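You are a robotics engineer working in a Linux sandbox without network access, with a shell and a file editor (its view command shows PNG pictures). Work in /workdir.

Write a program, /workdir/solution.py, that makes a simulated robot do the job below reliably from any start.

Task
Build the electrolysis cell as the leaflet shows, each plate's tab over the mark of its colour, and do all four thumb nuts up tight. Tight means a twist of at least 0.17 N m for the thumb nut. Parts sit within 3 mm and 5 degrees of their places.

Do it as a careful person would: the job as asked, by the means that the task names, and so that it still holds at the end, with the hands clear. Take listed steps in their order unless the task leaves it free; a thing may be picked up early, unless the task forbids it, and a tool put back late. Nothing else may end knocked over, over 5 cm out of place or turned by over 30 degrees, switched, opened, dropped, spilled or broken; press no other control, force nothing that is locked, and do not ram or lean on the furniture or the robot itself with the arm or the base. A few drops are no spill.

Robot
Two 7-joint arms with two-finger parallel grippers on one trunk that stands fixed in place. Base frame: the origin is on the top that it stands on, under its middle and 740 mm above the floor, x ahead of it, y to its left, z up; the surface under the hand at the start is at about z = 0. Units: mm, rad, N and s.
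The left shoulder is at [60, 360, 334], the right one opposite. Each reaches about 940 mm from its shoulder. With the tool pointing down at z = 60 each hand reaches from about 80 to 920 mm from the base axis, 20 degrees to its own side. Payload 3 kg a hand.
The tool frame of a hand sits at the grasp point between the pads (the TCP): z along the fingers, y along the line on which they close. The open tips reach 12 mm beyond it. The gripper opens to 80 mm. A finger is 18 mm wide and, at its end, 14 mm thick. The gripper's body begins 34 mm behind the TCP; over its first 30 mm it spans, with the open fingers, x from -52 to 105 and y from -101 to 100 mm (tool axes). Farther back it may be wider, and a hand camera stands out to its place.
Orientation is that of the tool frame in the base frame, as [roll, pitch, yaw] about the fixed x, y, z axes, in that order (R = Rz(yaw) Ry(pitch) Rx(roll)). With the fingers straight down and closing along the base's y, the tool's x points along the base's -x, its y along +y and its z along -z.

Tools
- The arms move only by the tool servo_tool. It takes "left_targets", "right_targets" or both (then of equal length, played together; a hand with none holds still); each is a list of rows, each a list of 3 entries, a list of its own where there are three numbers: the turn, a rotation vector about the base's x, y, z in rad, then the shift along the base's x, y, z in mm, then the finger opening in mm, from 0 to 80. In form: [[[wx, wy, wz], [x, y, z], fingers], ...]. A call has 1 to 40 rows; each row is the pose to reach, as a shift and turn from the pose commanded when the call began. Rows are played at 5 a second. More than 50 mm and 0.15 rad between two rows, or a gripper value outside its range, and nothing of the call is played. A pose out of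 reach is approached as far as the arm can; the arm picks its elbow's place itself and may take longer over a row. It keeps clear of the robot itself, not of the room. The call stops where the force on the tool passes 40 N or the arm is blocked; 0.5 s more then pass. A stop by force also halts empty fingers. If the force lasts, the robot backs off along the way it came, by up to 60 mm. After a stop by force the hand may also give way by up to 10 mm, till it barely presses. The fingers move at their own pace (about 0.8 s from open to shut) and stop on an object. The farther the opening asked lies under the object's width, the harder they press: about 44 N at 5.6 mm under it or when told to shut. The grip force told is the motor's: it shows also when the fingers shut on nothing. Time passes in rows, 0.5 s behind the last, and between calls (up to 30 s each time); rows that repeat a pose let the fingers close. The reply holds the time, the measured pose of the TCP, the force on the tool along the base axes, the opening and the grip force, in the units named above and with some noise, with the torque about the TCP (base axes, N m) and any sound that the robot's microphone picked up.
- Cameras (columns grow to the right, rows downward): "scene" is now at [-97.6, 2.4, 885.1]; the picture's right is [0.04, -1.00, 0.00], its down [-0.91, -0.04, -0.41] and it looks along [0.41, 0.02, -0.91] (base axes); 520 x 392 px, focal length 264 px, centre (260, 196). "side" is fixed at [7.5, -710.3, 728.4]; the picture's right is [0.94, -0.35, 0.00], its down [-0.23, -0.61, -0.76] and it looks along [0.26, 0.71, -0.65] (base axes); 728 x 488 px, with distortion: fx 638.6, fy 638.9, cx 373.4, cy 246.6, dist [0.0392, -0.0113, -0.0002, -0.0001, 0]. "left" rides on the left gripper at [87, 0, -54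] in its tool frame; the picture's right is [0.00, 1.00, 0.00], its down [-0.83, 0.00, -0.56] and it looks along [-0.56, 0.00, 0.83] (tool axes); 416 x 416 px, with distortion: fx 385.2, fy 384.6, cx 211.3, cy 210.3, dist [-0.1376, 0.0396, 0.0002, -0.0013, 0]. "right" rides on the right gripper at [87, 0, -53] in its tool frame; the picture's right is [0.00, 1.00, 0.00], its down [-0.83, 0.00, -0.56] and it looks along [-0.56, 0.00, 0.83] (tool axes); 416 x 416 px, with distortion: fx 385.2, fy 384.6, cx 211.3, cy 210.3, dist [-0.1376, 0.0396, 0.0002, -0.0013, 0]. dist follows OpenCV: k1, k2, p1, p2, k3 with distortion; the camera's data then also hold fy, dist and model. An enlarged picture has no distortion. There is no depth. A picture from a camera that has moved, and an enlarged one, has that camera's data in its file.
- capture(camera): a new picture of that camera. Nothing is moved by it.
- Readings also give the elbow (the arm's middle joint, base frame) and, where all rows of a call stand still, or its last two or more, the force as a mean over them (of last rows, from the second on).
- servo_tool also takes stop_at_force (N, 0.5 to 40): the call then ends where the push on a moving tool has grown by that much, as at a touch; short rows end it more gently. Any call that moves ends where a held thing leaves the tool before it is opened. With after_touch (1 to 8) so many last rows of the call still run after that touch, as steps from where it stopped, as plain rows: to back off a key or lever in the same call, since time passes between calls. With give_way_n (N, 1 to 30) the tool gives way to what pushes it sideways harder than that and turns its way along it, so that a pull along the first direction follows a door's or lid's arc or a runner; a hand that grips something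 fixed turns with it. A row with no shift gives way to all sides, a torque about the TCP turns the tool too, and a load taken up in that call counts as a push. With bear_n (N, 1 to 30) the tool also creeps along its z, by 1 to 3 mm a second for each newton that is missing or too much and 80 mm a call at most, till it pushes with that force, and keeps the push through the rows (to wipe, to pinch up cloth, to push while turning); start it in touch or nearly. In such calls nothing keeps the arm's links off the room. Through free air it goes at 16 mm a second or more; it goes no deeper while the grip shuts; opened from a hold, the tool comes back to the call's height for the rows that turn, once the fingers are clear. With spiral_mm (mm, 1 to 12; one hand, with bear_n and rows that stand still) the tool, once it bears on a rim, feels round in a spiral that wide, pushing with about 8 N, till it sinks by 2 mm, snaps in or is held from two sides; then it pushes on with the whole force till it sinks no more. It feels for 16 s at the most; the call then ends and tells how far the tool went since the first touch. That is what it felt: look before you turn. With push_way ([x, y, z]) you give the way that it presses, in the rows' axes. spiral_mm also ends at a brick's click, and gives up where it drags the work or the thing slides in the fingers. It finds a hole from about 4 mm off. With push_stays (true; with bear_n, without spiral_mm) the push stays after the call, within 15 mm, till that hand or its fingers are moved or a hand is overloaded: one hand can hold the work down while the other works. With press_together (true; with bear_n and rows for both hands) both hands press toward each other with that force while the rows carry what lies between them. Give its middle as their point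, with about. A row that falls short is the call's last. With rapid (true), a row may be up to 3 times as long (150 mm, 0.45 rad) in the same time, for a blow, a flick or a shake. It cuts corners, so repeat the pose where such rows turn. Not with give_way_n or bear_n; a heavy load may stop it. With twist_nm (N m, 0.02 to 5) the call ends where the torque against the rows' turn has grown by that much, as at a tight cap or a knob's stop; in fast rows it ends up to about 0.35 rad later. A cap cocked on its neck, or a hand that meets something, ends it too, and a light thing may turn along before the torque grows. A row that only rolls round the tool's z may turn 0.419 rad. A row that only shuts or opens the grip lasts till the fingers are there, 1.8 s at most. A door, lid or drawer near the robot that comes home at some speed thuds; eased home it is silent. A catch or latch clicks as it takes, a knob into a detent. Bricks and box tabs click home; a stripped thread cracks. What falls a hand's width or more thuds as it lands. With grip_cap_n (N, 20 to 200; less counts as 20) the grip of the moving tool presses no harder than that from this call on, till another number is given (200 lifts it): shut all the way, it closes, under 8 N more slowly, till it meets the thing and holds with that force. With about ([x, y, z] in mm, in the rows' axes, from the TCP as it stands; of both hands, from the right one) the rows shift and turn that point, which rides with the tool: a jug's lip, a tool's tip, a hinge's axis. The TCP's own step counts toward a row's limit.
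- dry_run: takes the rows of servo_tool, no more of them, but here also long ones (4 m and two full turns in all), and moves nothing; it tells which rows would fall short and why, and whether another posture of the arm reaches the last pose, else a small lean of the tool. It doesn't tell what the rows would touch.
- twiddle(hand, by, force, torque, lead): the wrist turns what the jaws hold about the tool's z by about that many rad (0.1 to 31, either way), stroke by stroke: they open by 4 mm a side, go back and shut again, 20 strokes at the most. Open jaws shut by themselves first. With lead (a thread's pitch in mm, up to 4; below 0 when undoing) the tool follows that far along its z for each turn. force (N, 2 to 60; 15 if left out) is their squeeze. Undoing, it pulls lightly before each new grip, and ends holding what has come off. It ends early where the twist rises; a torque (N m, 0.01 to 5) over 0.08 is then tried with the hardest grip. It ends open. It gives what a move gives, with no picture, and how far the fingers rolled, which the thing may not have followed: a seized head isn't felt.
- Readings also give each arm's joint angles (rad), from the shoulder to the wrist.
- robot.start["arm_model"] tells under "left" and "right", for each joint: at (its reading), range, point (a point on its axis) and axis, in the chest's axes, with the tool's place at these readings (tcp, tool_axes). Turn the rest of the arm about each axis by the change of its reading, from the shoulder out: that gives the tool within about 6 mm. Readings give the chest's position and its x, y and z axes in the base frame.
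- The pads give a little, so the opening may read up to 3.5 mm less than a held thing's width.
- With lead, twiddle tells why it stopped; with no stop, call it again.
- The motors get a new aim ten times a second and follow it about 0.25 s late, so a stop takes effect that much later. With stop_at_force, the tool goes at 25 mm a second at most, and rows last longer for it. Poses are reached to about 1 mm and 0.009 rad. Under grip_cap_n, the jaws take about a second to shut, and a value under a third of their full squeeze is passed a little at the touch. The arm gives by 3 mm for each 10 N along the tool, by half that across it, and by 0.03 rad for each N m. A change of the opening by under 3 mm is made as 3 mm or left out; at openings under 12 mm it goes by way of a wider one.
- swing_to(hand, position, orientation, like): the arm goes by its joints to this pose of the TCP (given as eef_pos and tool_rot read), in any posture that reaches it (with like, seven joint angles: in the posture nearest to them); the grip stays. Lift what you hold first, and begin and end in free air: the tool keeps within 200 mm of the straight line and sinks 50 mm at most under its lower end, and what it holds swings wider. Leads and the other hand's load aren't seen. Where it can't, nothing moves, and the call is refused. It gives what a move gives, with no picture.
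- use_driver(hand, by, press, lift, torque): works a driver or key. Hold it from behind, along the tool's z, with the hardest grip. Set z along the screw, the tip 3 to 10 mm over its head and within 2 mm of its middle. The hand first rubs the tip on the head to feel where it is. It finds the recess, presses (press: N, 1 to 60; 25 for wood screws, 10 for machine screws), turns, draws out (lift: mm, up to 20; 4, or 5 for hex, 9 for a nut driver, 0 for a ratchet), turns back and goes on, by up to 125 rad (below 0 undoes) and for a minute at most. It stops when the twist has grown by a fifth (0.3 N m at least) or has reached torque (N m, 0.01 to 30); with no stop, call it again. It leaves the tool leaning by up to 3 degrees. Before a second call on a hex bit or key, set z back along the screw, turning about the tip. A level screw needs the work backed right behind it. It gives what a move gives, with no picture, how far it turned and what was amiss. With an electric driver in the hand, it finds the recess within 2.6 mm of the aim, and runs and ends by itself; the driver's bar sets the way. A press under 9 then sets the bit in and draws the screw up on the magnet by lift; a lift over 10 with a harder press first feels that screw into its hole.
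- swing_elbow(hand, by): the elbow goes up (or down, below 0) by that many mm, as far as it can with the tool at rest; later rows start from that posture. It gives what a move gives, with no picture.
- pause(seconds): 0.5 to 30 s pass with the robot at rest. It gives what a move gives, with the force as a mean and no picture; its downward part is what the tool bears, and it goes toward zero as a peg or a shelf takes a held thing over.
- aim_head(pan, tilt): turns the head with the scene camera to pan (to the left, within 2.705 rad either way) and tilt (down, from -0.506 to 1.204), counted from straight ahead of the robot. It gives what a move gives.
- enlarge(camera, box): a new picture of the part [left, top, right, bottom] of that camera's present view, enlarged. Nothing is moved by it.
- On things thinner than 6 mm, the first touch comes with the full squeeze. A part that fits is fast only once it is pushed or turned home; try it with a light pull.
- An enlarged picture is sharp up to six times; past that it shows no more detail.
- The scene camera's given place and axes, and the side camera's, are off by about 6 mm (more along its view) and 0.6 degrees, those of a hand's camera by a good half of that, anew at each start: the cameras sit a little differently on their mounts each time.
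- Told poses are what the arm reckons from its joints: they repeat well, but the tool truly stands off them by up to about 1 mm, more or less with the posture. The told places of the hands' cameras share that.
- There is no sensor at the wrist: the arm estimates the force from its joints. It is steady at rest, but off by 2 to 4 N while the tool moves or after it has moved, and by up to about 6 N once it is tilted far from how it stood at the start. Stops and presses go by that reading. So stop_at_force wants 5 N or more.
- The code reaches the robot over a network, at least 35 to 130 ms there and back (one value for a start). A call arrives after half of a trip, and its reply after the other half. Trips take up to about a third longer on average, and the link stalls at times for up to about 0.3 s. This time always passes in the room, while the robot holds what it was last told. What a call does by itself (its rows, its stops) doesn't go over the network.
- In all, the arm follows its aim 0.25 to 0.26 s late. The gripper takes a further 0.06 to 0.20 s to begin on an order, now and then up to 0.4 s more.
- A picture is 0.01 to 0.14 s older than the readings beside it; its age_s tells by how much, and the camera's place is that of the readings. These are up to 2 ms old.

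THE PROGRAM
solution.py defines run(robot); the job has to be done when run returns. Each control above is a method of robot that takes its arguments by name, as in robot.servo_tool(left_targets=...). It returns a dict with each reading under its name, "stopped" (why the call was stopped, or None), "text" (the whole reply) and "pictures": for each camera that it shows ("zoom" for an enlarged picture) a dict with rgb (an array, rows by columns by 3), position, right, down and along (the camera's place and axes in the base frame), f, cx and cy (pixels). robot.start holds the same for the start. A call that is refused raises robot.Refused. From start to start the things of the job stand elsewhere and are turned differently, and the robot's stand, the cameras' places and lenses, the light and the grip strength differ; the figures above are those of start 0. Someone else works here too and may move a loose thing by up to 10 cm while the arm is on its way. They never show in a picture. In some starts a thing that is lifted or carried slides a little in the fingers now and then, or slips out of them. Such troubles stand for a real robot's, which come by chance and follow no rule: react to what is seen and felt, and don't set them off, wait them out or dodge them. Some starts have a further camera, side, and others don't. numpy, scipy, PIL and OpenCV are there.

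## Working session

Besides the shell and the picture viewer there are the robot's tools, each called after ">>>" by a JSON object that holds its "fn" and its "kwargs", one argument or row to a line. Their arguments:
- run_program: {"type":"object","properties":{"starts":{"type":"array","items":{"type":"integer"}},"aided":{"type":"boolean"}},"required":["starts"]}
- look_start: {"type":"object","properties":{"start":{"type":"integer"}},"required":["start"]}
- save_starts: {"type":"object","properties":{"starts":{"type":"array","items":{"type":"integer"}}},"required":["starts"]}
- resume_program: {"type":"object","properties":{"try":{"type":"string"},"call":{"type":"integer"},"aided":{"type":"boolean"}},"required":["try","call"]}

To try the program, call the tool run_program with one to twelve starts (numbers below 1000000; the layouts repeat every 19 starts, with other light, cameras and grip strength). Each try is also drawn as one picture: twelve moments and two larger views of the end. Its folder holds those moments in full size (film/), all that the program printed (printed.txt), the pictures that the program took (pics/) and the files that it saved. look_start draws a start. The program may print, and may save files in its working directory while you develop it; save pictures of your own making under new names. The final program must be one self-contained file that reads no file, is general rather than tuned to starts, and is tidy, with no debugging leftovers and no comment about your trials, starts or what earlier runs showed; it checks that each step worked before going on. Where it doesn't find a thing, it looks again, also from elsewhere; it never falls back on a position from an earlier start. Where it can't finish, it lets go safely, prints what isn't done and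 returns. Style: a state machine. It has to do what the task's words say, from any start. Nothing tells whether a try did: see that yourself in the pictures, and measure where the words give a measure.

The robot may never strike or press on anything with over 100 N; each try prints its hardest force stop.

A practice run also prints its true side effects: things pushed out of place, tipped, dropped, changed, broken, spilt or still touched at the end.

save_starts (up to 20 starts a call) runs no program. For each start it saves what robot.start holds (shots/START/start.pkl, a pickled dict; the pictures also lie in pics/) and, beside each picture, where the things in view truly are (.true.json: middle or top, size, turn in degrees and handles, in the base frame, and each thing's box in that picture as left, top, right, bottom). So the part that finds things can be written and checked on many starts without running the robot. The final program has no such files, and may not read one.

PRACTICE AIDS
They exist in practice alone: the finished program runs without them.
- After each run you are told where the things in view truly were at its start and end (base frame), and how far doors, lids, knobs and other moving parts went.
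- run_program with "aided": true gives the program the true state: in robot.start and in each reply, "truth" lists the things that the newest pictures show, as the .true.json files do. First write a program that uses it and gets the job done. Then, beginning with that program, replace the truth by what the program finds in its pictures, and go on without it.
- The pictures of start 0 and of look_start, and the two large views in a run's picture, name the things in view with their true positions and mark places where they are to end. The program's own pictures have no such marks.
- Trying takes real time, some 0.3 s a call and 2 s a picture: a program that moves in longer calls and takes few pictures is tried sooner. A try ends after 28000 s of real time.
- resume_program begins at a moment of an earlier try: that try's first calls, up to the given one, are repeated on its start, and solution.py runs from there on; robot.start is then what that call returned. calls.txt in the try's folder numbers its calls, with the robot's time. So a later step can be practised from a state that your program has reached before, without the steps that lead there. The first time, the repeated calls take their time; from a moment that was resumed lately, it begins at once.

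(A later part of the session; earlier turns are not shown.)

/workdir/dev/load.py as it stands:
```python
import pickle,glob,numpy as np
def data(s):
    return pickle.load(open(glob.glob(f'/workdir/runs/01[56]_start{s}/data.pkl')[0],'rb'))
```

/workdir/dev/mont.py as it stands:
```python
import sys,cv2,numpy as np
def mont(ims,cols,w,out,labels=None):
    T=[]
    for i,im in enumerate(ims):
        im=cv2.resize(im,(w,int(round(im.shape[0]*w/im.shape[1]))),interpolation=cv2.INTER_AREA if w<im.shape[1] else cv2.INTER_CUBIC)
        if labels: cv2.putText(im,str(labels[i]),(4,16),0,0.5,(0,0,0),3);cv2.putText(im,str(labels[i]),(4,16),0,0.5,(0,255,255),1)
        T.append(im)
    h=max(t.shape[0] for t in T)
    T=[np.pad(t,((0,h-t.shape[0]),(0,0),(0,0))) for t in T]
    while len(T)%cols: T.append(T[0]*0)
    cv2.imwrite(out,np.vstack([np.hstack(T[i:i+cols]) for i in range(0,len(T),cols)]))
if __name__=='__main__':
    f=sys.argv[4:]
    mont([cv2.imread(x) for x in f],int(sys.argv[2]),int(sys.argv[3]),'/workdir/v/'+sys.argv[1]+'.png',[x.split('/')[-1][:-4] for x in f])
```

```bash
cd /workdir/dev; cat m3_shapes.py m4_sight.py
```

```text
# ---------------------------------------------------------------- what the things look like

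PLAIN, RED, YELLOW, BLUE, DARK, TINT = range(6)


@dataclass
class Box:
    pose: np.ndarray
    half: np.ndarray

    def at(self, T):
        return Box(T @ self.pose, self.half)

    def grown(self, margin):
        return Box(self.pose, self.half + margin)

    def corners(self):
        return carry(self.pose, np.array(list(itertools.product((-1, 1), repeat=3))) * self.half)

    def wires(self):
        """Points along the twelve edges."""
        lines = []
        for axis, a, b in itertools.product(range(3), (-1, 1), (-1, 1)):
            steps = np.linspace(-1, 1, 2 + int(self.half[axis] / 1.5))
            lines.append(np.roll(np.c_[steps, a + 0 * steps, b + 0 * steps], axis, 1))
        return carry(self.pose, np.concatenate(lines) * self.half)


def box(x, y, z):
    """The box over these three ranges."""
    ranges = np.array([x, y, z], float)
    return Box(pose(ranges.mean(1)), abs(ranges[:, 1] - ranges[:, 0]) / 2)


def crossings(starts, ways, solid):
    """Where lines enter and leave a box, in units of their ways."""
    starts = (starts - solid.pose[:3, 3]) @ solid.pose[:3, :3]
    ways = ways @ solid.pose[:3, :3] + 1e-9
    a, b = (-solid.half - starts) / ways, (solid.half - starts) / ways
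    return np.minimum(a, b).max(-1), np.maximum(a, b).min(-1)


def hidden(eye, points, boxes):
    """Which points lie behind one of the boxes."""
    behind = np.zeros(len(points), bool)
    for solid in boxes:
        enter, leave = crossings(eye, points - eye, solid)
        behind |= (enter < leave) & (enter < 1) & (leave > 0)
    return behind


@dataclass
class Hold:
    """A portion of a part that the fingers can close on along its y."""
    solid: Box
    bite: float                 # how far the fingertips reach past its top
    offsets: tuple = (0,)       # the places along its x
    cost: float = 0.0


ALONG_THE_SIDES = (0, -8, 8, -17, 17, -27, 27)


class Shape:
    """A thing's edges, colours, bulk and holds in its own frame."""

    def __init__(self, name, turns=2, squeeze=30):
        self.name, self.turns, self.squeeze = name, turns, squeeze
        self.holds = []
        self.boxes, self.covers = [], []    # its bulk, and what of it hides its own edges
        self.rims = np.zeros((0, 7))    # x, y, lowest z, highest z, outward x, outward y, colour
        self.posts = np.zeros((0, 8))   # a point on a cylinder's axis, the axis, radius, colour
        self.spots = np.zeros((0, 4))   # a point and its colour; a negative one is absent there

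    def rim(self, xy, outward, z, colour):
        count = len(xy)
        rows = np.c_[xy, np.tile(z, (count, 1)), np.broadcast_to(outward, (count, 2)), np.full(count, colour)]
        self.rims = np.r_[self.rims, rows]

    def spot(self, xs, ys, z, colour):
        self.spots = np.r_[self.spots, [(x, y, z, colour) for x in xs for y in ys]]

    def slab(self, x, y, z, colour=PLAIN, spacing=4.5, solid=True):
        corners = np.array([(x[0], y[0]), (x[1], y[0]), (x[1], y[1]), (x[0], y[1])], float)
        for a, b in zip(corners, np.roll(corners, -1, 0)):
            length = np.linalg.norm(b - a)
            along = (b - a) / length
            steps = np.linspace(2, length - 2, max(1, round(length / spacing)))
            self.rim(a + steps[:, None] * along, (along[1], -along[0]), z, colour)
        if solid:
            self.boxes.append(box(x, y, z))

    def circle(self, x, y, radius, z, colour=PLAIN, count=12, hole=True):
        angles = np.arange(count) * math.tau / count
        ring = np.c_[np.cos(angles), np.sin(angles)]
        self.rim((x, y) + radius * ring, -ring if hole else ring, z, colour)

    def ring_of_spots(self, radius, z, colour, count=8):
        for angle in np.arange(count) * math.tau / count:
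            self.spot([radius * math.cos(angle)], [radius * math.sin(angle)], z, colour)

    def post(self, a, b, radius, count, colour=PLAIN):
        axis = np.subtract(b, a) / math.dist(a, b)
        self.posts = np.r_[self.posts, [(*p, *axis, radius, colour) for p in np.linspace(a, b, count)]]

    def bulk(self, T):
        return [solid.at(T) for solid in self.boxes]

    def edges(self, eye):
        """The edges that show from the eye: points, tangents, outward ways, colours and weights."""
        rims, posts = self.rims, self.posts
        near, far = (rims[:, 3], rims[:, 2]) if eye[2] > 0 else (rims[:, 2], rims[:, 3])
        sight = eye - np.c_[rims[:, :2], near]
        facing = (sight[:, :2] * rims[:, 4:6]).sum(1)
        crease = facing * abs(near - far) > 0.007 * (sight ** 2).sum(1)
        outward = np.c_[rims[:, 4:6], 0 * near]
        tangent = np.cross((0, 0, 1), outward)
        side = np.cross(posts[:, 3:6], eye - posts[:, :3])
        side /= np.linalg.norm(side, axis=1, keepdims=True)
        groups = [(np.c_[rims[:, :2], np.where(facing > 0, far, near)], tangent, outward, rims[:, 6], 1 + 0 * near),
                  (np.c_[rims[:, :2], near][crease], tangent[crease], outward[crease],
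                   np.full(crease.sum(), PLAIN), np.full(crease.sum(), 0.4))]
        groups += [(posts[:, :3] + s * posts[:, 6:7] * side, posts[:, 3:6], s * side, posts[:, 7], np.ones(len(posts)))
                   for s in (-1, 1)]
        columns = [np.concatenate(column) for column in zip(*groups)]
        shown = ~hidden(eye, columns[0], self.covers)
        return [column[shown] for column in columns]


PIN_X, ROD_X, ROD_Y = 37.0, 26.0, 40.0
PLATE_TOP, STACK_FOOT, PIN_TOP, ROD_TOP = 12.0, 30.0, 60.0, 80.0
RODS = [(ROD_X, ROD_Y), (-ROD_X, -ROD_Y), (ROD_X, -ROD_Y), (-ROD_X, ROD_Y)]
SLOTS = [(-95, -65), (0, -75), (95, -75), (-95, 75), (0, 75)]


def sheet_shape(name, thickness, colour=PLAIN, tab=None):
    shape, z = Shape(name, 1 if tab else 2, squeeze=20), (-thickness / 2, thickness / 2)
    shape.slab((-46, 46), (-28, 28), z, colour)
    shape.holds.append(Hold(shape.boxes[0], 10, ALONG_THE_SIDES))
    for x in (-PIN_X, PIN_X):
        shape.circle(x, 0, 3.6, (z[1], z[1]), count=8)
    if colour != PLAIN:
        shape.spot((-40, -27, 27, 40), (-22, -10, 10, 22), z[1], colour)
        shape.spot((-13, 0, 13), (-23.5, 23.5), z[1], colour)
    if tab:
        shape.slab((46, 70), (-8, 8), z, tab, spacing=3)
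        shape.spot((50, 54, 58, 62, 66), (-4, 0, 4), z[1], tab)
        shape.spot((38, 50, 58, 66, 77), (-15, 15), z[1], -tab)
        shape.spot((-20, 0, 20, 40, 77), (0,), z[1], -tab)
    return shape


def gasket_shape():
    shape = sheet_shape("gasket", 3, RED)
    shape.circle(0, 0, 19, (-1.5, 1.5), RED, count=28)
    shape.ring_of_spots(12, 1.5, -RED)
    shape.spot((-54, 54), (-20, 0, 20), 1.5, -RED)
    shape.spot((-30, 0, 30), (-35, 35), 1.5, -RED)
    wall = box((-9, 9), (17, 46), (-1.5, 1.5))      # between its window and its end
    shape.holds += [Hold(wall.at(flat(0, 0, 0, s * math.pi / 2)), 6.5, cost=1.5) for s in (-1, 1)]
    return shape


def membrane_shape():
    shape = sheet_shape("membrane frame", 4)
    shape.circle(0, 0, 19, (1.2, 1.2), YELLOW, count=28, hole=False)
    for radius, colour in ((7, YELLOW), (15, YELLOW), (24, -YELLOW)):
        shape.ring_of_spots(radius, 2, colour)
    return shape


def block_shape():
    shape = Shape("top block")
    shape.slab((-46, 46), (-28, 28), (-9, 9))
    shape.holds.append(Hold(shape.boxes[0], 16, ALONG_THE_SIDES))
    for s in (-1, 1):
        shape.circle(s * PIN_X, 0, 3.6, (9, 9), count=8)
        shape.post((s * 52, s * 17, 0), (s * 59, s * 17, 0), 3.0, 4)
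        shape.boxes.append(box((s * 46, s * 61), (s * 13, s * 21), (-4, 4)))
    shape.spot((-40, -20, 0, 20, 40), (-21, 0, 21), 9, TINT)
    shape.spot((-40, -20, 0, 20, 40), (-37, 37), 0, -TINT)
    shape.spot((-55, 55), (-17, 0, 17), 0, -TINT)
    return shape


def bar_shape():
    shape = Shape("clamp bar")
    shape.slab((-50, 50), (-8, 8), (-4, 4), BLUE, spacing=3.5)
    faces = box((-50, 50), (-4, 4), (-8, 8)).at(pose(turn=(math.pi / 2, 0, 0)))
    shape.holds += [Hold(shape.boxes[0], 7, ALONG_THE_SIDES), Hold(faces, 5, cost=1.0)]
    for x in (-ROD_Y, ROD_Y):
        shape.circle(x, 0, 3.6, (4, 4), count=8)
    shape.spot((-46, -32, -20, -7, 7, 20, 32, 46), (-4.5, 4.5), 4, BLUE)
    shape.spot((-42, -21, 0, 21, 42), (-17, 17), 0, -BLUE)
    shape.spot((-59, 59), (-3, 3), 0, -BLUE)
    return shape


def nut_shape():
    """A knurled wheel on a collar."""
    shape = Shape("thumb nut", turns=0)
    shape.circle(0, 0, 11.9, (-2.5, 7.5), YELLOW, count=32, hole=False)
    shape.circle(0, 0, 6.5, (-7.5, -7.5), YELLOW, count=12, hole=False)
    shape.circle(0, 0, 3.2, (7.5, 7.5), count=12)
    shape.post((0, 0, -1), (0, 0, 6), 12.1, 3, YELLOW)
    shape.post((0, 0, -6), (0, 0, -4), 6.5, 2, YELLOW)
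    shape.ring_of_spots(7.5, 5, YELLOW)
    shape.ring_of_spots(19, 2, -YELLOW)
    for yaw in np.arange(4) * math.pi / 4:
        shape.boxes += [box((-r, r), (-0.41 * r, 0.41 * r), z).at(flat(0, 0, 0, yaw))
                        for r, z in ((11, (-2.5, 7.5)), (6, (-7.5, -2.5)))]
    shape.covers = [solid.grown(-0.4) for solid in shape.boxes[::2]]
    across = box((-5, 5), (-12, 12), (-2.5, 7.5))
    shape.holds = [Hold(across.at(flat(0, 0, 0, n * math.pi / 12)), 12.5) for n in range(12)]
    return shape


def cell_shape():
    shape = Shape("cell base", turns=1)
    shape.slab((-79.3, 79.3), (-59.3, 59.3), (0, PLATE_TOP), spacing=12)
    for x, colour in (((53.15, 76.85), BLUE), ((-76.85, -53.15), RED)):
        shape.slab(x, (-12.85, 36.85), (12.2, 12.2), colour, spacing=2.5, solid=False)
        shape.spot(np.linspace(*x, 5)[1:-1], (-8, 0, 8, 16), 12.2, colour)
        shape.spot(np.linspace(*x, 5)[1:-1], (-21, 45), 12.2, -colour)
    shape.covers = [box((-46, 46), (-28, 28), (PLATE_TOP, STACK_FOOT))]
    shape.boxes += shape.covers
    for s in (-1, 1):
        shape.boxes.append(box((s * 46, s * 61), (s * 13, s * 21), (17, 25)))
        shape.boxes.append(box((s * PIN_X - 2.5, s * PIN_X + 2.5), (-2.5, 2.5), (STACK_FOOT, PIN_TOP)))
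    for x, y in RODS:
        shape.post((x, y, 20), (x, y, 77), 2.9, 10)
        shape.boxes.append(box((x - 2.7, x + 2.7), (y - 2.7, y + 2.7), (PLATE_TOP, ROD_TOP)))
    return shape


def tray_shape(name, half_x, half_y):
    shape = Shape(name, turns=1)
    shape.slab((-half_x, half_x), (-half_y, half_y), (0, 4), spacing=8)
    for inset, colour in ((8, TINT), (-10, -TINT)):
        x, y = half_x - inset, half_y - inset
        shape.spot(np.linspace(-x, x, 7), (-y, y), 4, colour)
        shape.spot((-x, x), np.linspace(-y, y, 7), 4, colour)
    return shape


def sheet_tray_shape():
    shape = tray_shape("sheet tray", 135, 135)
    for (x, y), side in itertools.product(SLOTS, (-27.5, 27.5)):
        shape.slab((x - 20, x + 20), (y + side - 3, y + side + 3), (4, 18), spacing=8)
    return shape


def bar_tray_shape():
    shape = tray_shape("bar tray", 80, 110)
    for x in (-52, -8):
        shape.slab((x - 3, x + 3), (-60, 60), (4, 14), spacing=8)
    shape.boxes += [box((53.5, 58.5), (y - 2.5, y + 2.5), (4, 16)) for y in (-75, -25, 25, 75)]
    return shape


def leaflet_shape():
    """The leaning board: its frame lies on the middle of its foot, with x toward the wall."""
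    shape = Shape("leaflet", turns=1)
    side, slope = LEAFLET_WIDTH / 2, math.atan2(LEAFLET_HEIGHT, LEAFLET_DEPTH)
    shape.post((0, 5 - side, 2), (0, side - 5, 2), 0, 30)
    for y in (-side, side):
        shape.post((4, y, 7), (LEAFLET_DEPTH - 4, y, LEAFLET_HEIGHT - 3), 0, 20)
    board = box((0, math.hypot(LEAFLET_DEPTH, LEAFLET_HEIGHT)), (-side, side), (-2, 2))
    shape.boxes = [board.at(pose(turn=(0, -slope, 0)))]
    return shape


GASKET, MEMBRANE, BLOCK, BAR, NUT = gasket_shape(), membrane_shape(), block_shape(), bar_shape(), nut_shape()
ANODE, CATHODE = sheet_shape("anode plate", 3, DARK, RED), sheet_shape("cathode plate", 3, tab=BLUE)
CELL, SHEET_TRAY, BAR_TRAY, LEAFLET = cell_shape(), sheet_tray_shape(), bar_tray_shape(), leaflet_shape()


# ---------------------------------------------------------------- seeing

WAYS = 8
UNKNOWN = 0.4
FREE = (50, 50, 20, 0.6, 0.6, 0.6)
STANDING = (50, 50, 4, 0.004, 0.004, 0.6)
LEVEL = (50, 50, 0.1, 0.001, 0.001, 0.6)
FIXTURES = (CELL, SHEET_TRAY, BAR_TRAY, LEAFLET)


def ramp(value, low, high):
    return np.clip((value - low) / (high - low), 0, 1)


def colours(rgb):
    """How well each pixel fits each colour, in the order PLAIN, RED, YELLOW, BLUE, DARK, TINT."""
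    light = np.log(np.maximum(rgb, 0) + 10)
    a, b = light[..., 0] - light[..., 1], light[..., 1] - light[..., 2]
    return np.stack([0 * a, ramp(a - 0.4 * np.maximum(b, 0), 0.2, 0.5), ramp(b - abs(a), 0.06, 0.26),
                     ramp(-a - b, 0.4, 0.8), ramp(-light.max(-1), -4.4, -3.95), ramp(-a - b, -0.01, 0.11)], -1)


class Camera:
    """What is learnt about a camera: how it sits on its mount, and how it shows the table's grey."""

    def __init__(self):
        self.mount, self.grey = np.eye(4), None


def told_pose(picture):
    T = pose(picture["position"])
    T[:3, :3] = Rotation.from_matrix(np.array([picture[axis] for axis in ("right", "down", "along")]).T).as_matrix()
    return T


class View:
    """Pictures from one place, joined into one without distortion or colour cast."""

    def __init__(self, camera, pictures, blocks=(), focal=None, told=None):
        first = pictures[0]
        self.camera, self.blocks, self.focal = camera, list(blocks), focal or first["f"]
        self.told = told_pose(first) if told is None else told
        spans = [(np.array([(0, 0), p["rgb"].shape[1::-1]]) - (p["cx"], p["cy"])) * self.focal / p["f"] for p in pictures]
        margin = 10 if "dist" in first else 0
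        self.centre = margin - np.min(spans, (0, 1)) - 0.5
        size = tuple(int(n) for n in np.max(spans, (0, 1)) + self.centre + margin + 1)
        wanted = np.array([[self.focal, 0, self.centre[0]], [0, self.focal, self.centre[1]], [0, 0, 1]])
        total, weights = 0, 0
        for p in pictures:
            lens = np.array([[p["f"], 0, p["cx"] - 0.5], [0, p.get("fy", p["f"]), p["cy"] - 0.5], [0, 0, 1]])
            u, v = cv2.initUndistortRectifyMap(lens, np.array(p.get("dist", np.zeros(5)), float), None, wanted,
                                               size, cv2.CV_32FC1)
            rows, columns = p["rgb"].shape[:2]
            weight = np.clip(np.minimum.reduce([u, v, columns - 1 - u, rows - 1 - v]), 0, 40)[..., None]
            total += weight * cv2.remap(p["rgb"].astype(np.float32), u, v, cv2.INTER_CUBIC, None, cv2.BORDER_REPLICATE)
            weights += weight
        self.known = np.pad(weights[1:-1, 1:-1, 0] > 1.5, 1)
        rgb = cv2.GaussianBlur(total / np.maximum(weights, 1e-3), (0, 0), 0.6)
        if camera.grey is None:
            pixels = rgb[::3, ::3][self.known[::3, ::3]]
            camera.grey = np.median(pixels[pixels.sum(1) > np.percentile(pixels.sum(1), 40)], 0)
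        self.rgb = rgb * np.float32(160 / camera.grey)
        self.grain = 0.8 + float(np.median(np.linalg.norm(self.rgb[2::3, ::3] - self.rgb[:-2:3, ::3], axis=2)))
        self.layers = {}

    @property
    def pose(self):
        return self.told @ self.camera.mount

    @property
    def eye(self):
        return self.pose[:3, 3]

    def project(self, points):
        T = self.pose
        seen = (points - T[:3, 3]) @ T[:3, :3]
        return seen[..., :2] / np.maximum(seen[..., 2:], 1.0) * self.focal + self.centre

    def shows(self, points, blocks=()):
        column, row = np.round(self.project(points)).astype(int).T
        rows, columns = self.known.shape
        inside = self.known[np.clip(row, 0, rows - 1), np.clip(column, 0, columns - 1)]
        return inside & ~hidden(self.eye, points, self.blocks + list(blocks))

    def maps(self, shrink):
        """The picture, shrunk, as layers: edges by their way, then colours, then their absence."""
        if shrink not in self.layers:
            rows, columns = np.array(self.known.shape) // shrink
            small, known = (cv2.resize(np.float32(image[:rows * shrink, :columns * shrink]), (columns, rows),
                                       interpolation=cv2.INTER_AREA) for image in (self.rgb, self.known))
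            light = np.log(np.maximum(small, 0) + 25)
            dx, dy = cv2.Sobel(light, -1, 1, 0, scale=0.125), cv2.Sobel(light, -1, 0, 1, scale=0.125)
            straight, slanted = (cv2.GaussianBlur(t.sum(2), (0, 0), 0.7) for t in (dx * dx - dy * dy, 2 * dx * dy))
            layers = []
            for angle in np.arange(WAYS) * math.tau / WAYS:
                edge = np.sqrt(np.maximum(0, straight * math.cos(angle) + slanted * math.sin(angle) -
                                          0.5 * np.hypot(straight, slanted)))
                layers.append(edge / (edge + 0.015))
            tints = list(np.moveaxis(colours(small), -1, 0))
            layers = np.array(layers + tints + [1 - tint for tint in tints], np.float32)
            pixels = (np.stack(np.meshgrid(range(columns), range(rows)), -1) + 0.5) * shrink - 0.5
            far = carry(self.pose, 2000 * np.dstack([(pixels - self.centre) / self.focal, np.ones((rows, columns))]))
            blind = (known < 1) | hidden(self.eye, far.reshape(-1, 3), self.blocks).reshape(rows, columns)
            blind[[0, -1]] = blind[:, [0, -1]] = True
            layers[:, cv2.dilate(np.uint8(blind), None) > 0] = UNKNOWN
            self.layers[shrink] = layers
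        return self.layers[shrink]


def grid(centre, reach, step):
    """Points on a level grid around the centre."""
    reach = np.broadcast_to(reach, 2)
    x, y = np.meshgrid(*(np.arange(-(r // step), r // step + 1) * step for r in reach))
    return np.c_[x.ravel(), y.ravel(), np.zeros(x.size)] + centre


def scan(shape, view, turned, places, cell=2.5):
    """How well the shape, turned like this, fits the view at each of the places."""
    middle = places.mean(0)
    shrink = max(1, round(cell * view.focal / np.linalg.norm(middle - view.eye)))
    layers = view.maps(shrink)
    R, camera = turned[:3, :3], view.pose
    points, tangents, _, _, weights = shape.edges((view.eye - middle) @ R)
    picked = np.flatnonzero(weights == 1)
    picked = picked[::max(1, len(picked) // 40)]
    points, tangents = points[picked] @ R.T, tangents[picked] @ R.T
    along = view.project(middle + points + tangents) - view.project(middle + points)
    layer = np.round(np.arctan2(along[:, 0], -along[:, 1]) * WAYS / math.pi).astype(int) % WAYS
    colour = shape.spots[:, 3].astype(int)
    layer = np.r_[layer, WAYS + np.where(colour > 0, colour, TINT + 1 - colour)]
    shares = np.r_[np.full(len(points), 1 / len(points)), np.full(len(colour), 1 / max(1, len(colour)))]
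    offsets = np.float32(np.r_[points, shape.spots[:, :3] @ R.T] @ camera[:3, :3])
    origins = np.float32((places - camera[:3, 3]) @ camera[:3, :3])
    scale = np.float32(view.focal / shrink) / np.maximum(origins[:, None, 2] + offsets[:, 2], 1)
    column, row = (np.clip((origins[:, None, k] + offsets[:, k]) * scale + float(view.centre[k] + 0.5) / shrink,
                           0, layers.shape[2 - k] - 1).astype(np.int32) for k in (0, 1))
    return layers[layer, row, column] @ np.float32(shares / shares.sum())


def match(shape, T, view, reach, blocks=()):
    """Finds the shape's edges within reach pixels: points, their normals, offsets, weights, qualities."""
    points, tangents, outward, colour, weights = shape.edges(carry(inverse(T), view.eye))
    shown = view.shows(carry(T, points), blocks)
    if not shown.any():
        return np.zeros((0, 3)), np.zeros((0, 2)), np.zeros(0), np.zeros(0), np.zeros(0)
    points, tangents, outward, colour, weights = (a[shown] for a in (points, tangents, outward, colour, weights))
    at = view.project(carry(T, points))
    along = view.project(carry(T, points + tangents)) - at
    length = np.linalg.norm(along, axis=1, keepdims=True) + 1e-9
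    normal = along[:, ::-1] * (1, -1) / length
    normal *= np.where(((view.project(carry(T, points + outward)) - at) * normal).sum(1) < 0, -1, 1)[:, None]
    steps = np.arange(-2 * math.ceil(reach) - 5, 2 * math.ceil(reach) + 6) / 2
    profile = 0
    for k in (-1, -0.5, 0, 0.5, 1):
        line = at + k * along * np.clip(1.0, 1.2 / length, 3 / length)
        samples = np.float32(line[:, None] + steps[:, None] * normal[:, None])
        profile += cv2.remap(view.rgb, samples[..., 0], samples[..., 1], cv2.INTER_LINEAR) / 5
    step = np.linalg.norm(profile[:, 2:] - profile[:, :-2], axis=2)
    before, here, after = step[:, 3:-5], step[:, 4:-4], step[:, 5:-3]
    tint = np.take_along_axis(colours(profile), colour.astype(int)[:, None, None], 2)[..., 0]
    gate = np.where(colour[:, None] == PLAIN, 1, 0.3 + 0.7 * ramp(tint[:, :-10] - tint[:, 10:], 0, 0.5))
    quality = ((here >= before) & (here > after)) * gate * here ** 2 / (here ** 2 + view.grain ** 2)
    steps = steps[5:-5]
    best = (quality * here ** 0.3 * np.exp(-0.7 * (steps / reach) ** 2)).argmax(1)
    before, here, after, quality = (a[np.arange(len(best)), best] for a in (before, here, after, quality))
    offset = steps[best] + np.clip(0.25 * (before - after) / np.minimum(before - 2 * here + after, -1e-6), -0.5, 0.5)
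    return points, normal, offset, weights, quality


def twist_between(A, B):
    step = inverse(A) @ B
    return np.r_[step[:3, 3], turn_of(step)]


def fit(shape, start, views, slack=FREE, reach=6.0, blocks=(), calibrate=False):
    """The pose near start that lays the shape's edges on those in the views, and how well it does.

    slack: how far it may stray from start, along and about its own axes. With calibrate, the
    camera's place on its mount is fitted too.
    """
    T, camera = start.copy(), views[0].camera
    stiffness = 1 / np.r_[slack, (4, 4, 4, 0.015, 0.015, 0.015)] ** 2
    count = 12 if calibrate else 6
    for share in (1, 0.8, 0.55, 0.35, 0.2, 0.1, 0, 0):
        rows, misses, trusts, spreads = [], [], [], []
        for view in views:
            pixels = max(1.5, share * reach * view.focal / np.linalg.norm(view.eye - T[:3, 3]))
            points, normal, offset, weights, quality = match(shape, T, view, pixels, blocks)
            relative = inverse(view.pose) @ T
            seen = carry(relative, points)
            pull = np.c_[normal, -(normal * seen[:, :2]).sum(1) / seen[:, 2]] * view.focal / seen[:, 2:]
            own = pull @ relative[:3, :3]
            rows.append(np.c_[own, np.cross(points, own), -pull, -np.cross(seen, pull)][:, :count])
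            misses.append(offset)
            trusts.append(weights * quality)
            spreads.append(np.full(len(offset), 0.35 * pixels))
        rows, misses, trusts, spreads = (np.concatenate(a) for a in (rows, misses, trusts, spreads))
        strayed = np.r_[twist_between(start, T), twist_between(np.eye(4), camera.mount)]
        change = np.zeros(count)
        for _ in range(4):
            weighted = rows.T * trusts / (spreads ** 2 + (misses - rows @ change) ** 2) / 3
            change = np.linalg.solve(weighted @ rows + np.diag(stiffness[:count]),
                                     weighted @ misses - (stiffness * strayed)[:count])
        T = T @ pose(change[:3], change[3:6])
        if calibrate:
            camera.mount = camera.mount @ pose(change[6:9], change[9:])
    return T, agreement(shape, T, views, blocks)


def agreement(shape, T, views, blocks=()):
    """From 0 to 1: how well the views bear out the shape's edges and colours at this pose."""
    edges, spots = np.array([0.0, 12.0]), np.array([1.0, 3.0])
    for view in views:
        _, _, offset, weights, quality = match(shape, T, view, 2.0, blocks)
        edges += (weights * quality / (1 + offset ** 4)).sum(), weights.sum()
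        points = carry(T, shape.spots[:, :3])
        shown = view.shows(points, blocks)
        column, row = np.round(view.project(points[shown])).astype(int).T
        colour = shape.spots[shown, 3].astype(int)
        tint = colours(view.rgb[row, column])[np.arange(len(colour)), abs(colour)]
        spots += np.where(colour > 0, tint, 1 - tint).sum(), len(colour)
    return edges[0] / edges[1] * (ramp(spots[0] / spots[1], 0.2, 0.8) if len(shape.spots) else 1)


def attitudes(shape):
    """The ways in which a thing may lie: flat first, then leaning."""
    if shape is NUT:
        turns = [(lean, 0, 0) for lean in (0.35, 0.84, math.pi / 2, math.pi)]
    elif shape is BAR:
        turns = [(0, 0.2, 0), (0, -0.2, 0), (0.6, 0, 0), (-0.6, 0, 0), (math.pi / 2, 0, 0)]
    elif shape in FIXTURES:
        turns = []
    else:
        turns = [(0.42, 0, 0), (-0.42, 0, 0), (0, 0.3, 0), (0, -0.3, 0)]
    return [pose()] + [pose(turn=turn) for turn in turns]


def yaws_of(shape, around, spread, step):
    if not shape.turns:
        return np.array([around])
    count = int(min(spread, math.pi / shape.turns) / step)
    return around + np.arange(-count, count + 1) * step


def locate(shape, views, guess, reach, spread, heights=None):
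    """The best pose within reach of the guess, turned from it by no more than spread, and its score."""
    places = np.concatenate([grid((*guess[:2, 3], z), reach, 3.0 if reach < 40 else 4.0)
                             for z in heights or [guess[2, 3]]])
    slack = STANDING if shape in FIXTURES else FREE
    fits = []
    for lean in attitudes(shape):
        yaws = yaws_of(shape, yaw_of(guess), spread, 0.03 if shape in FIXTURES else 0.1)
        if shape is NUT and tilt_of(lean) > 0.1:
            yaws = np.arange(12) * math.tau / 12
        turns = [flat(0, 0, 0, yaw) @ lean for yaw in yaws]
        scores = np.array([sum(scan(shape, view, turned, places) for view in views) for turned in turns])
        turn, place = np.unravel_index(scores.argmax(), scores.shape)
        fits.append(fit(shape, moved(turns[turn], places[place]), views, slack))
    T, _ = max(fits, key=lambda found: found[1] - 0.02 * (1 - found[0][2, 2]) - 0.03 * tilt_of(found[0]))
    return fit(shape, T, views, slack, reach=2.0)


def search(shape, view, places, count, spread=math.pi):
    """Poses and scores of the likeliest things of this shape among the places, the best first."""
    yaws = yaws_of(shape, 0.0, spread, 0.2 if spread > 1 else 0.04)
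    strips = np.array_split(places, 1 + len(places) // 2500)
    scores = np.array([np.concatenate([scan(shape, view, flat(0, 0, 0, yaw), strip, 3.5) for strip in strips])
                       for yaw in yaws])
    best, found = scores.max(0), []
    for _ in range(count):
        place = best.argmax()
        found.append(locate(shape, [view], flat(*places[place], yaws[scores[:, place].argmax()]), 12, min(0.3, spread / 4)))
        best[np.linalg.norm(places - places[place], axis=1) < 22] = 0
    found.sort(key=lambda entry: -entry[1])
    return [entry for n, entry in enumerate(found) if all(apart(entry[0], T)[0] > 12 for T, _ in found[:n])]


def best_fit(shape, starts, views, slack, reach, blocks=()):
    """The best of the fits from several starting poses."""
    T, _ = max((fit(shape, start, views, slack, reach, blocks) for start in starts), key=lambda found: found[1])
    return fit(shape, T, views, slack, 1.0, blocks)
```

```bash
cd /workdir/dev; cat m5_plan.py; cat lib.py dbg.py
```

```text
# ---------------------------------------------------------------- planning grips

TIP = 12.0              # how far the fingertips reach beyond the TCP
TIP_GAP = 0.7           # what they keep free of a surface below them
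LOW_LOOK, HOVER, HIGH_LOOK = 45.0, 25.0, 65.0
RELEASE = 8.0           # how far the fingers open to let a part go
DETOUR = 9.0            # the cost of setting a part down and taking it anew
DOWNWARD = np.array([0, 0, -1.0])
TABLE = box((-300, 1000), (-1000, 1000), (-50, 0))
PITCHES = (0, -0.2, 0.2, -0.35, 0.35, -0.47, 0.47, -0.6, 0.6)
DRAG = 60.0
STROKE = 3.6            # the turn of the wrist on a nut, where there is room for it
NUT_HELD = DOWN @ pose((0, 0, -7))
NUT_UPRIGHT = -0.994    # a held nut's axis along the tool's z, at the least
CAMERA_PLACE, CAMERA_SIGHT = np.array([87, 0, -54]), np.array([-0.45, 0, 0.893])


def gripper(tool, closed, opened):
    """The room that the gripper takes, with a margin, while the fingers go between two openings."""
    boxes = [box((-27, 27), (-103, 103), (-100, -31.5)), box((-34, 34), (-103, 103), (-100, -55)),
             box((-54, 0), (-24, 24), (-100, -43)), box((0, 80), (-10, 10), (-100, -55)),
             Box(pose(CAMERA_PLACE, (0, -0.59, 0)), np.full(3, 16.0))]
    for side in (-1, 1):
        for x, thickness, z in ((10.5, 15, (-7, TIP + TIP_GAP)), (12, 22, (-20, -7)), (12, 29, (-32, -20))):
            boxes.append(box((-x, x), (side * (closed / 2 - 1), side * (opened / 2 + thickness)), z))
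    return [solid.at(tool) for solid in boxes]


def corners_of(boxes):
    return np.concatenate([solid.corners() for solid in boxes])


def first_hit(points, way, boxes):
    """How far the points can go along the way before one of them enters a box."""
    nearest = math.inf
    for solid in boxes:
        enter, leave = crossings(points, way, solid)
        nearest = enter[enter < leave].min(initial=nearest)
    return nearest


class Clutter:
    """The things around a place."""

    def __init__(self, boxes, place, radius=170.0):
        self.boxes = [TABLE] + [b for b in boxes if off_slab(np.asarray(place), b.pose, b.half) < radius]
        points = np.concatenate([np.zeros((0, 3))] + [b.wires() for b in self.boxes[1:]])
        self.points = points[np.linalg.norm((points - place)[:, :2], axis=1) < radius]

    def leeway(self, boxes, way=DOWNWARD):
        """How far the boxes can go along the way; below 0 they have gone too far already."""
        return min(first_hit(corners_of(boxes), way, self.boxes), first_hit(self.points, -way, boxes))


@dataclass
class Step:
    """A part of the cell and its seats in the cell's frame, which differ only by the part's symmetry."""
    shape: Shape
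    seats: list
    guide_top: float    # the top of the pins or rods that it goes on
    highest: float      # how far above its seat they guide it well enough to let it go


def assembly():
    """The steps of the leaflet."""
    steps, foot = [], STACK_FOOT
    for shape, yaws in ((GASKET, (0, 1)), (ANODE, (1,)), (MEMBRANE, (0, 1)), (CATHODE, (0,)),
                        (GASKET, (0, 1)), (BLOCK, (0, 1))):
        half = shape.boxes[0].half[2]
        steps.append(Step(shape, [flat(0, 0, foot + half, yaw * math.pi) for yaw in yaws], PIN_TOP, PIN_TOP - 5 - foot))
        foot += 2 * half
    for x in (ROD_X, -ROD_X):
        steps.append(Step(BAR, [flat(x, 0, foot + 4, yaw * math.pi / 2) for yaw in (1, -1)], ROD_TOP, 9))
    for x, y in RODS:
        steps.append(Step(NUT, [flat(x, y, foot + 15.5, yaw * math.pi / 6) for yaw in range(12)], ROD_TOP, 1))
    return steps


def tidied(shape, T):
    """The same pose by the part's symmetry: face up, or for a nut with its y level."""
    if shape is NUT:
        return T @ flat(0, 0, 0, math.atan2(T[2, 1], T[2, 0]))
    return T @ DOWN if T[2, 2] < 0 else T


@dataclass
class Reach:
    """A pose of a hand's tool, the way in which the tool comes to it, and the posture above it."""
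    hand: str
    tool: np.ndarray
    cost: float
    way: np.ndarray = field(default_factory=DOWNWARD.copy)
    width: float = 0.0      # of the part between the fingers
    opening: float = 0.0    # of the fingers around it
    on_floor: bool = False
    high: np.ndarray = None

    def back(self, distance):
        return moved(self.tool, -distance * self.way)

    def alike(self, other):
        return (other is not None and self.hand == other.hand
                and math.dist(self.tool[:3, 3], other.tool[:3, 3]) < 25
                and (self.tool[:3, :3] * other.tool[:3, :3]).sum() > 1 + 2 * math.cos(0.25))


class Planner:
    """Chooses how parts are taken, put on the cell and set down."""

    def __init__(self, room, joints):
        self.room, self.joints = room, joints
        self.failed = []

    def cheapest(self, options, distance, extra=None, like=None):
        """The option that costs least with its posture, of those that the tool can draw back from.

        Options like an earlier plan are favoured, and those like a failed one are shunned.
        """
        for option in options:
            option.cost += 2.5 * sum(option.alike(other) for other in self.failed) - 1.5 * option.alike(like)
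        best = None
        for option in sorted(options, key=lambda entry: entry.cost):
            limit = best.cost - 0.1 if best else math.inf
            if option.cost >= limit:
                break
            q, cost = self.room.posture(option.hand, option.tool, self.joints(option.hand))
            cost += option.cost
            if extra and cost < limit:
                cost += extra(option, q)
            if cost >= limit:
                continue
            low = self.room.glide(option.hand, q, option.back(distance))
            high = None if low is None else self.room.above(option.hand, low, HIGH_LOOK)
            if high is not None:
                best = replace(option, cost=cost, high=high)
        return best

    def lookout(self, point, distance, hands=HANDS, shunned=()):
        """A hand and its posture for a look at the point from that far, unlike the shunned tool poses."""
        choices = []
        for hand, yaw, lean in itertools.product(hands, np.arange(12) * math.tau / 12, (0, -0.3, 0.3)):
            tool = flat(0, 0, 0, yaw) @ DOWN @ pose(turn=(0, lean, 0))
            tool[:3, 3] = point - tool[:3, :3] @ (CAMERA_PLACE + distance * CAMERA_SIGHT)
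            q, cost = self.room.posture(hand, tool, self.joints(hand), travelling=True)
            if not hidden(carry(tool, CAMERA_PLACE), point[None], LEAFLET.bulk(self.room.leaflet))[0]:
                choices.append((cost + abs(lean + 0.15) + sum(apart(tool, T)[1] < 1.2 for T in shunned) * 5, hand, q))
        cost, hand, q = min(choices, key=lambda choice: choice[0], default=(math.inf, None, None))
        return (hand, q) if cost < math.inf else None

    def placing(self, step, hand, held, width, clutter, like=None):
        """How the hand, with the part at held in its frame, puts it on the cell; None if it can't."""
        if held[2, 2] > (NUT_UPRIGHT if step.shape is NUT else -0.85):
            return None
        if step.shape is NUT:
            held = pose(held[:3, 3]) @ DOWN
        options = []
        for seat in step.seats:
            tool = self.room.cell @ seat @ inverse(held)
            lift = max(0, -clutter.leeway(gripper(tool, width, width + RELEASE)))
            if lift <= step.highest:
                options.append(Reach(hand, moved(tool, (0, 0, lift)), 0.04 * lift, width=width))
        return self.cheapest(options, HOVER, self.turning_cost if step.shape is NUT else None, like)

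    def turning_cost(self, option, q):
        forth = self.room.roll_range(option.hand, q)[1]
        return math.inf if forth < 1.2 else 0.8 * max(0, STROKE - forth)

    def turning(self, step):
        """How a hand best takes a nut that is on its rod, to turn it on."""
        options = [Reach(hand, self.room.cell @ seat @ inverse(NUT_HELD), 0.0) for seat in step.seats for hand in HANDS]
        return self.cheapest(options, HOVER, self.turning_cost)

    def grips(self, shape, T, clutter):
        """The grips with which the fingers can close on the part at T."""
        for hold in shape.holds:
            solid = hold.solid.at(T)
            along, closing = solid.pose[:3, :2].T
            if abs(closing[2]) > (0.25 if shape is NUT else 0.75):
                continue
            lines = [closing]
            if abs(closing[2]) > 0.03 and shape is not NUT:
                lines.append(closing * (1, 1, 0) / math.hypot(*closing[:2]))
            wires = solid.wires()
            for line, sign in itertools.product(lines, (1, -1)):
                side = np.cross(sign * line, DOWNWARD) / math.hypot(*line[:2])
                plumb = np.c_[side, sign * line, np.cross(side, sign * line)]
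                up = T[:3, 2] @ plumb
                square = np.clip(math.atan2(-up[0], -up[2]), -0.8, 0.8)
                for pitch, offset in itertools.product([p for p in PITCHES if abs(p - square) > 0.05] + [square], hold.offsets):
                    tool = pose(solid.pose[:3, 3] + offset * along)
                    tool[:3, :3] = plumb @ pose(turn=(0, pitch, 0))[:3, :3]
                    askew = math.acos(np.clip(-tool[:3, 2] @ T[:3, 2], -1, 1)) + math.acos(min(1, line @ closing))
                    cost = hold.cost + 0.04 * abs(offset) + tilt_of(tool) + 3 * askew
                    yield from self.closing_on(wires, hold.bite, Reach("", tool, cost, way=plumb[:, 2]), clutter)

    @staticmethod
    def closing_on(wires, bite, grip, clutter):
        """Centres the tool on a hold and lowers it as far as is good or the clutter lets it."""
        points = carry(inverse(grip.tool), wires)
        points = points[abs(points[:, 0]) < 8]
        low, high = points[:, 1].min(), points[:, 1].max()
        tops = [points[abs(points[:, 1] - y) < 0.9, 2].min() for y in (low, high)]
        bite = min(bite, max(4, bite - abs(tops[0] - tops[1]) / 2))
        tool = grip.tool @ pose((0, (low + high) / 2, max(tops) + bite - TIP))
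        for play in (5, 2.5):
            opening = high - low + 2 * play
            short = max(0, -clutter.leeway(gripper(tool, high - low, opening), grip.way))
            if bite - short > 1.5 and opening < 79:
                cost = grip.cost + 0.15 * min(short, 8) + 1.5 / (bite - short) + 0.3 * (5 - play)
                yield replace(grip, tool=moved(tool, -short * grip.way), cost=cost, width=high - low,
                              opening=opening, on_floor=bite - short < 4)
            if not short:
                break

    def picking(self, step, T, boxes, cell_clutter, like=None):
        """The best grip on the part at T, with an eye to putting it on the cell; None if there is none."""
        onward = {}

        def placing_cost(option, q):
            held = inverse(option.tool) @ T
            if step.shape is NUT and held[2, 2] < NUT_UPRIGHT:
                held = NUT_HELD
            key = (option.hand, *np.round(held[:3, 3] / 4), *np.round(held[:3, :3].ravel() * 12))
            if key not in onward:
                placing = self.placing(step, option.hand, held, option.width, cell_clutter)
                onward[key] = min(placing.cost, DETOUR - 1) if placing else DETOUR
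            return onward[key]

        grips = self.grips(step.shape, T, Clutter(boxes, T[:3, 3]))
        return self.cheapest([replace(grip, hand=hand) for grip in grips for hand in HANDS], LOW_LOOK, placing_cost, like)

    def dragging(self, step, T, boxes, cell_clutter):
        """Where shut fingers press on a part that can't be gripped, and the shift that brings it clear."""
        clutter, half = Clutter(boxes, T[:3, 3], 220), step.shape.boxes[0].half
        shifts = sorted((flat(0, 0, 0, n * math.tau / 12)[:3, 0] * DRAG for n in range(12)),
                        key=lambda shift: np.linalg.norm(T[:3, 3] + shift - TABLE_MIDDLE))
        points = carry(T, [(x * half[0], y * half[1], half[2]) for x in (0, -0.7, 0.7) for y in (0, -0.6, 0.6)])
        for shift in shifts[:7]:
            if min(clutter.leeway(step.shape.bulk(moved(T, share * shift))) for share in (0.3, 0.6, 1)) < -2.5:
                continue
            options = [Reach(hand, flat(*point, n * math.tau / 12) @ DOWN @ pose((0, 0, -TIP)),
                             0.03 * np.linalg.norm(point - T[:3, 3]))
                       for point in points for n in range(12) for hand in HANDS]

            def blocked(option, q):
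                end = moved(option.tool, shift)
                leeway = min(clutter.leeway(gripper(tool, 2, 2)) for tool in (option.tool, end))
                return 0 if leeway > -1 and self.room.glide(option.hand, q, end) is not None else math.inf

            option = self.cheapest(options, LOW_LOOK, blocked)
            if option and self.picking(step, moved(T, shift), boxes, cell_clutter):
                return option, shift
        raise Trouble(f"the {step.shape.name} can be neither gripped nor dragged clear")

    @staticmethod
    def release_pose(shape, held, width):
        """The tool's pose over a flat top at the origin that lets the part go as level and low as can be."""
        up = (DOWN @ held)[:3, 2]
        lean, axis = math.acos(np.clip(up[2], -1, 1)), np.array([up[1], -up[0], 0]) / (math.hypot(*up[:2]) + 1e-9)
        choices = []
        for angle in np.minimum(lean, np.arange(7) * 0.15):
            tool = pose(turn=angle * axis) @ DOWN
            tool = moved(tool, -(tool @ held)[:3, 3])
            part, fingers = (corners_of(boxes)[:, 2].min()
                             for boxes in (shape.bulk(tool @ held), gripper(tool, width, width + RELEASE)))
            fall = max(0, part - fingers)
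            choices.append((0.1 * fall + (fall / 14) ** 4 - 3 * angle, moved(tool, (0, 0, fall - part))))
        return min(choices, key=lambda choice: choice[0])[1]

    def setting_down(self, step, hand, held, width, boxes, cell_clutter):
        """How to lay the held part on a free spot where it is easy to take, and how it will lie there."""
        shape = step.shape
        release = self.release_pose(shape, held, width)
        outline = corners_of(shape.boxes)
        half = abs(outline).max(0)
        level = flat(0, 0, half[2], yaw_of(release @ held))
        footprint = box((-half[0] - 12, half[0] + 12), (-half[1] - 24, half[1] + 24), (-half[2], half[2]))
        spots = grid((400, 0, 0), (210, 560), 35)
        here = tool_poses(hand, self.joints(hand))[0, :3, 3]
        spots = spots[np.argsort(np.linalg.norm(spots - here, axis=1) + np.linalg.norm(spots - TABLE_MIDDLE, axis=1))]
        for spot in spots:
            clutter, options = Clutter(boxes, spot), []
            for yaw in np.arange(8) * math.tau / 8:
                place = flat(*spot, yaw)
                room_taken = footprint.at(place @ level)
                floor = -clutter.leeway([room_taken])
                even = all(first_hit(corner[None], DOWNWARD, clutter.boxes) + floor < 0.5
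                           for corner in room_taken.corners()[::2]) and floor < 6
                tool = moved(place @ release, (0, 0, floor))
                if even and clutter.leeway(gripper(tool, width, width + RELEASE)) > -0.5:
                    options.append(Reach(hand, tool, 0.0, width=width))
            option = self.cheapest(options, LOW_LOOK)
            if option:
                lying = option.tool @ inverse(release) @ level
                again = self.picking(step, lying, boxes, cell_clutter)
                if again and again.cost < DETOUR:
                    return option, lying
        raise Trouble(f"there is no free spot to set the {shape.name} down")
import sys; sys.path.insert(0,'/workdir/dev')
from load import *
from mont import mont
for _f in ('m0_head','m1_body','m2_arms','m3_shapes','m4_sight','m5_plan'):
    exec(compile(open(f'/workdir/dev/{_f}.py').read(),_f,'exec'))
np.set_printoptions(precision=2,suppress=True,linewidth=200)
NAMES={'cell gasket':GASKET,'anode plate':ANODE,'cathode plate':CATHODE,'membrane frame':MEMBRANE,'top cell block':BLOCK,'clamp bar':BAR,'thumb nut':NUT,'cell base':CELL}
def tpose(t):
    T=flat(*t['centre'],math.radians(t['yaw'])); n=t['name']
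    if 'anode' in n: T=T@flat(12,0,0,math.pi)
    if 'cathode' in n: T=T@flat(-12,0,0,0)
    if 'bar' in n: T=T@flat(0,0,0,math.pi/2)
    if 'base' in n: T[2,3]=0
    if n=='leaflet': T=T@flat(0,-96.5,-133,math.pi/2)
    return T
def fingers_at(tool,w): return [box((-12,12),(s*(w/2-2),s*(w/2+32)),(-34,14)).at(tool) for s in(-1,1)]
def draw(v,items,k=2,blocks=()):
    im=cv2.resize(np.uint8(np.clip(v.rgb[:,:,::-1],0,255)),None,fx=k,fy=k,interpolation=cv2.INTER_CUBIC)
    for sh,T in items:
        p,n,o,w,q=match(sh,T,v,2.0,blocks)
        for u,g in zip(v.project(carry(T,p)),q/(1+o**4)):
            cv2.circle(im,tuple(int(x) for x in np.round(((u+.5)*k-.5)*8)),9,(0,255,0) if g>.4 else (255,0,255),-1,cv2.LINE_AA,3)
    return im


import pickle, time
_LOG = []
_call = Arms.call
def _logged(self, control, **a):
    r = _call(self, control, **a)
    _LOG.append((control, a, r))
    return r
Arms.call = _logged
def _save(): pickle.dump(_LOG, open('log.pkl', 'wb'))
def extra(r): return [l for l in r['text'].split('\n') if l and not l.startswith(('left_','right_','chest','head','clock','truth'))]
def say(A, h, tag, goal=None):
    r = A.reading; T = A.tool(h)
    print(len(_LOG), 't', r['clock'], tag, h, T[:3,3].round(1), '' if goal is None else 'err %s %s' % ((T[:3,3]-goal[:3,3]).round(1), (turn_of(T@inverse(goal))*1e3).round(0)), 'F', r[h+'_wrist_force'], 'M', r[h+'_moment'], 'w', r[h+'_gripper_width'], r[h+'_gripper_force'], (r['stopped'] or '')[:90], [l[:150] for l in extra(r) if not l.startswith(('stop','left j','right j'))])
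def zoomat(A, p, half):
    S = A.robot.start['pictures']['scene']
    d=np.array(p)-S['position']; u=S['cx']+S['f']*d@S['right']/(d@S['along']); v=S['cy']+S['f']*d@S['down']/(d@S['along'])
    A.call('enlarge', camera='scene', box=[int(u-half*1.33),int(v-half),int(u+half*1.33),int(v+half)])
def zoomside(A, p, half):
    S = A.robot.start['pictures']['side']
    d=np.array(p)-S['position']; u=S['cx']+S['f']*d@S['right']/(d@S['along']); v=S['cy']+S['f']*d@S['down']/(d@S['along'])
    A.call('enlarge', camera='side', box=[int(u-half*1.5),int(v-half),int(u+half*1.5),int(v+half)])
```

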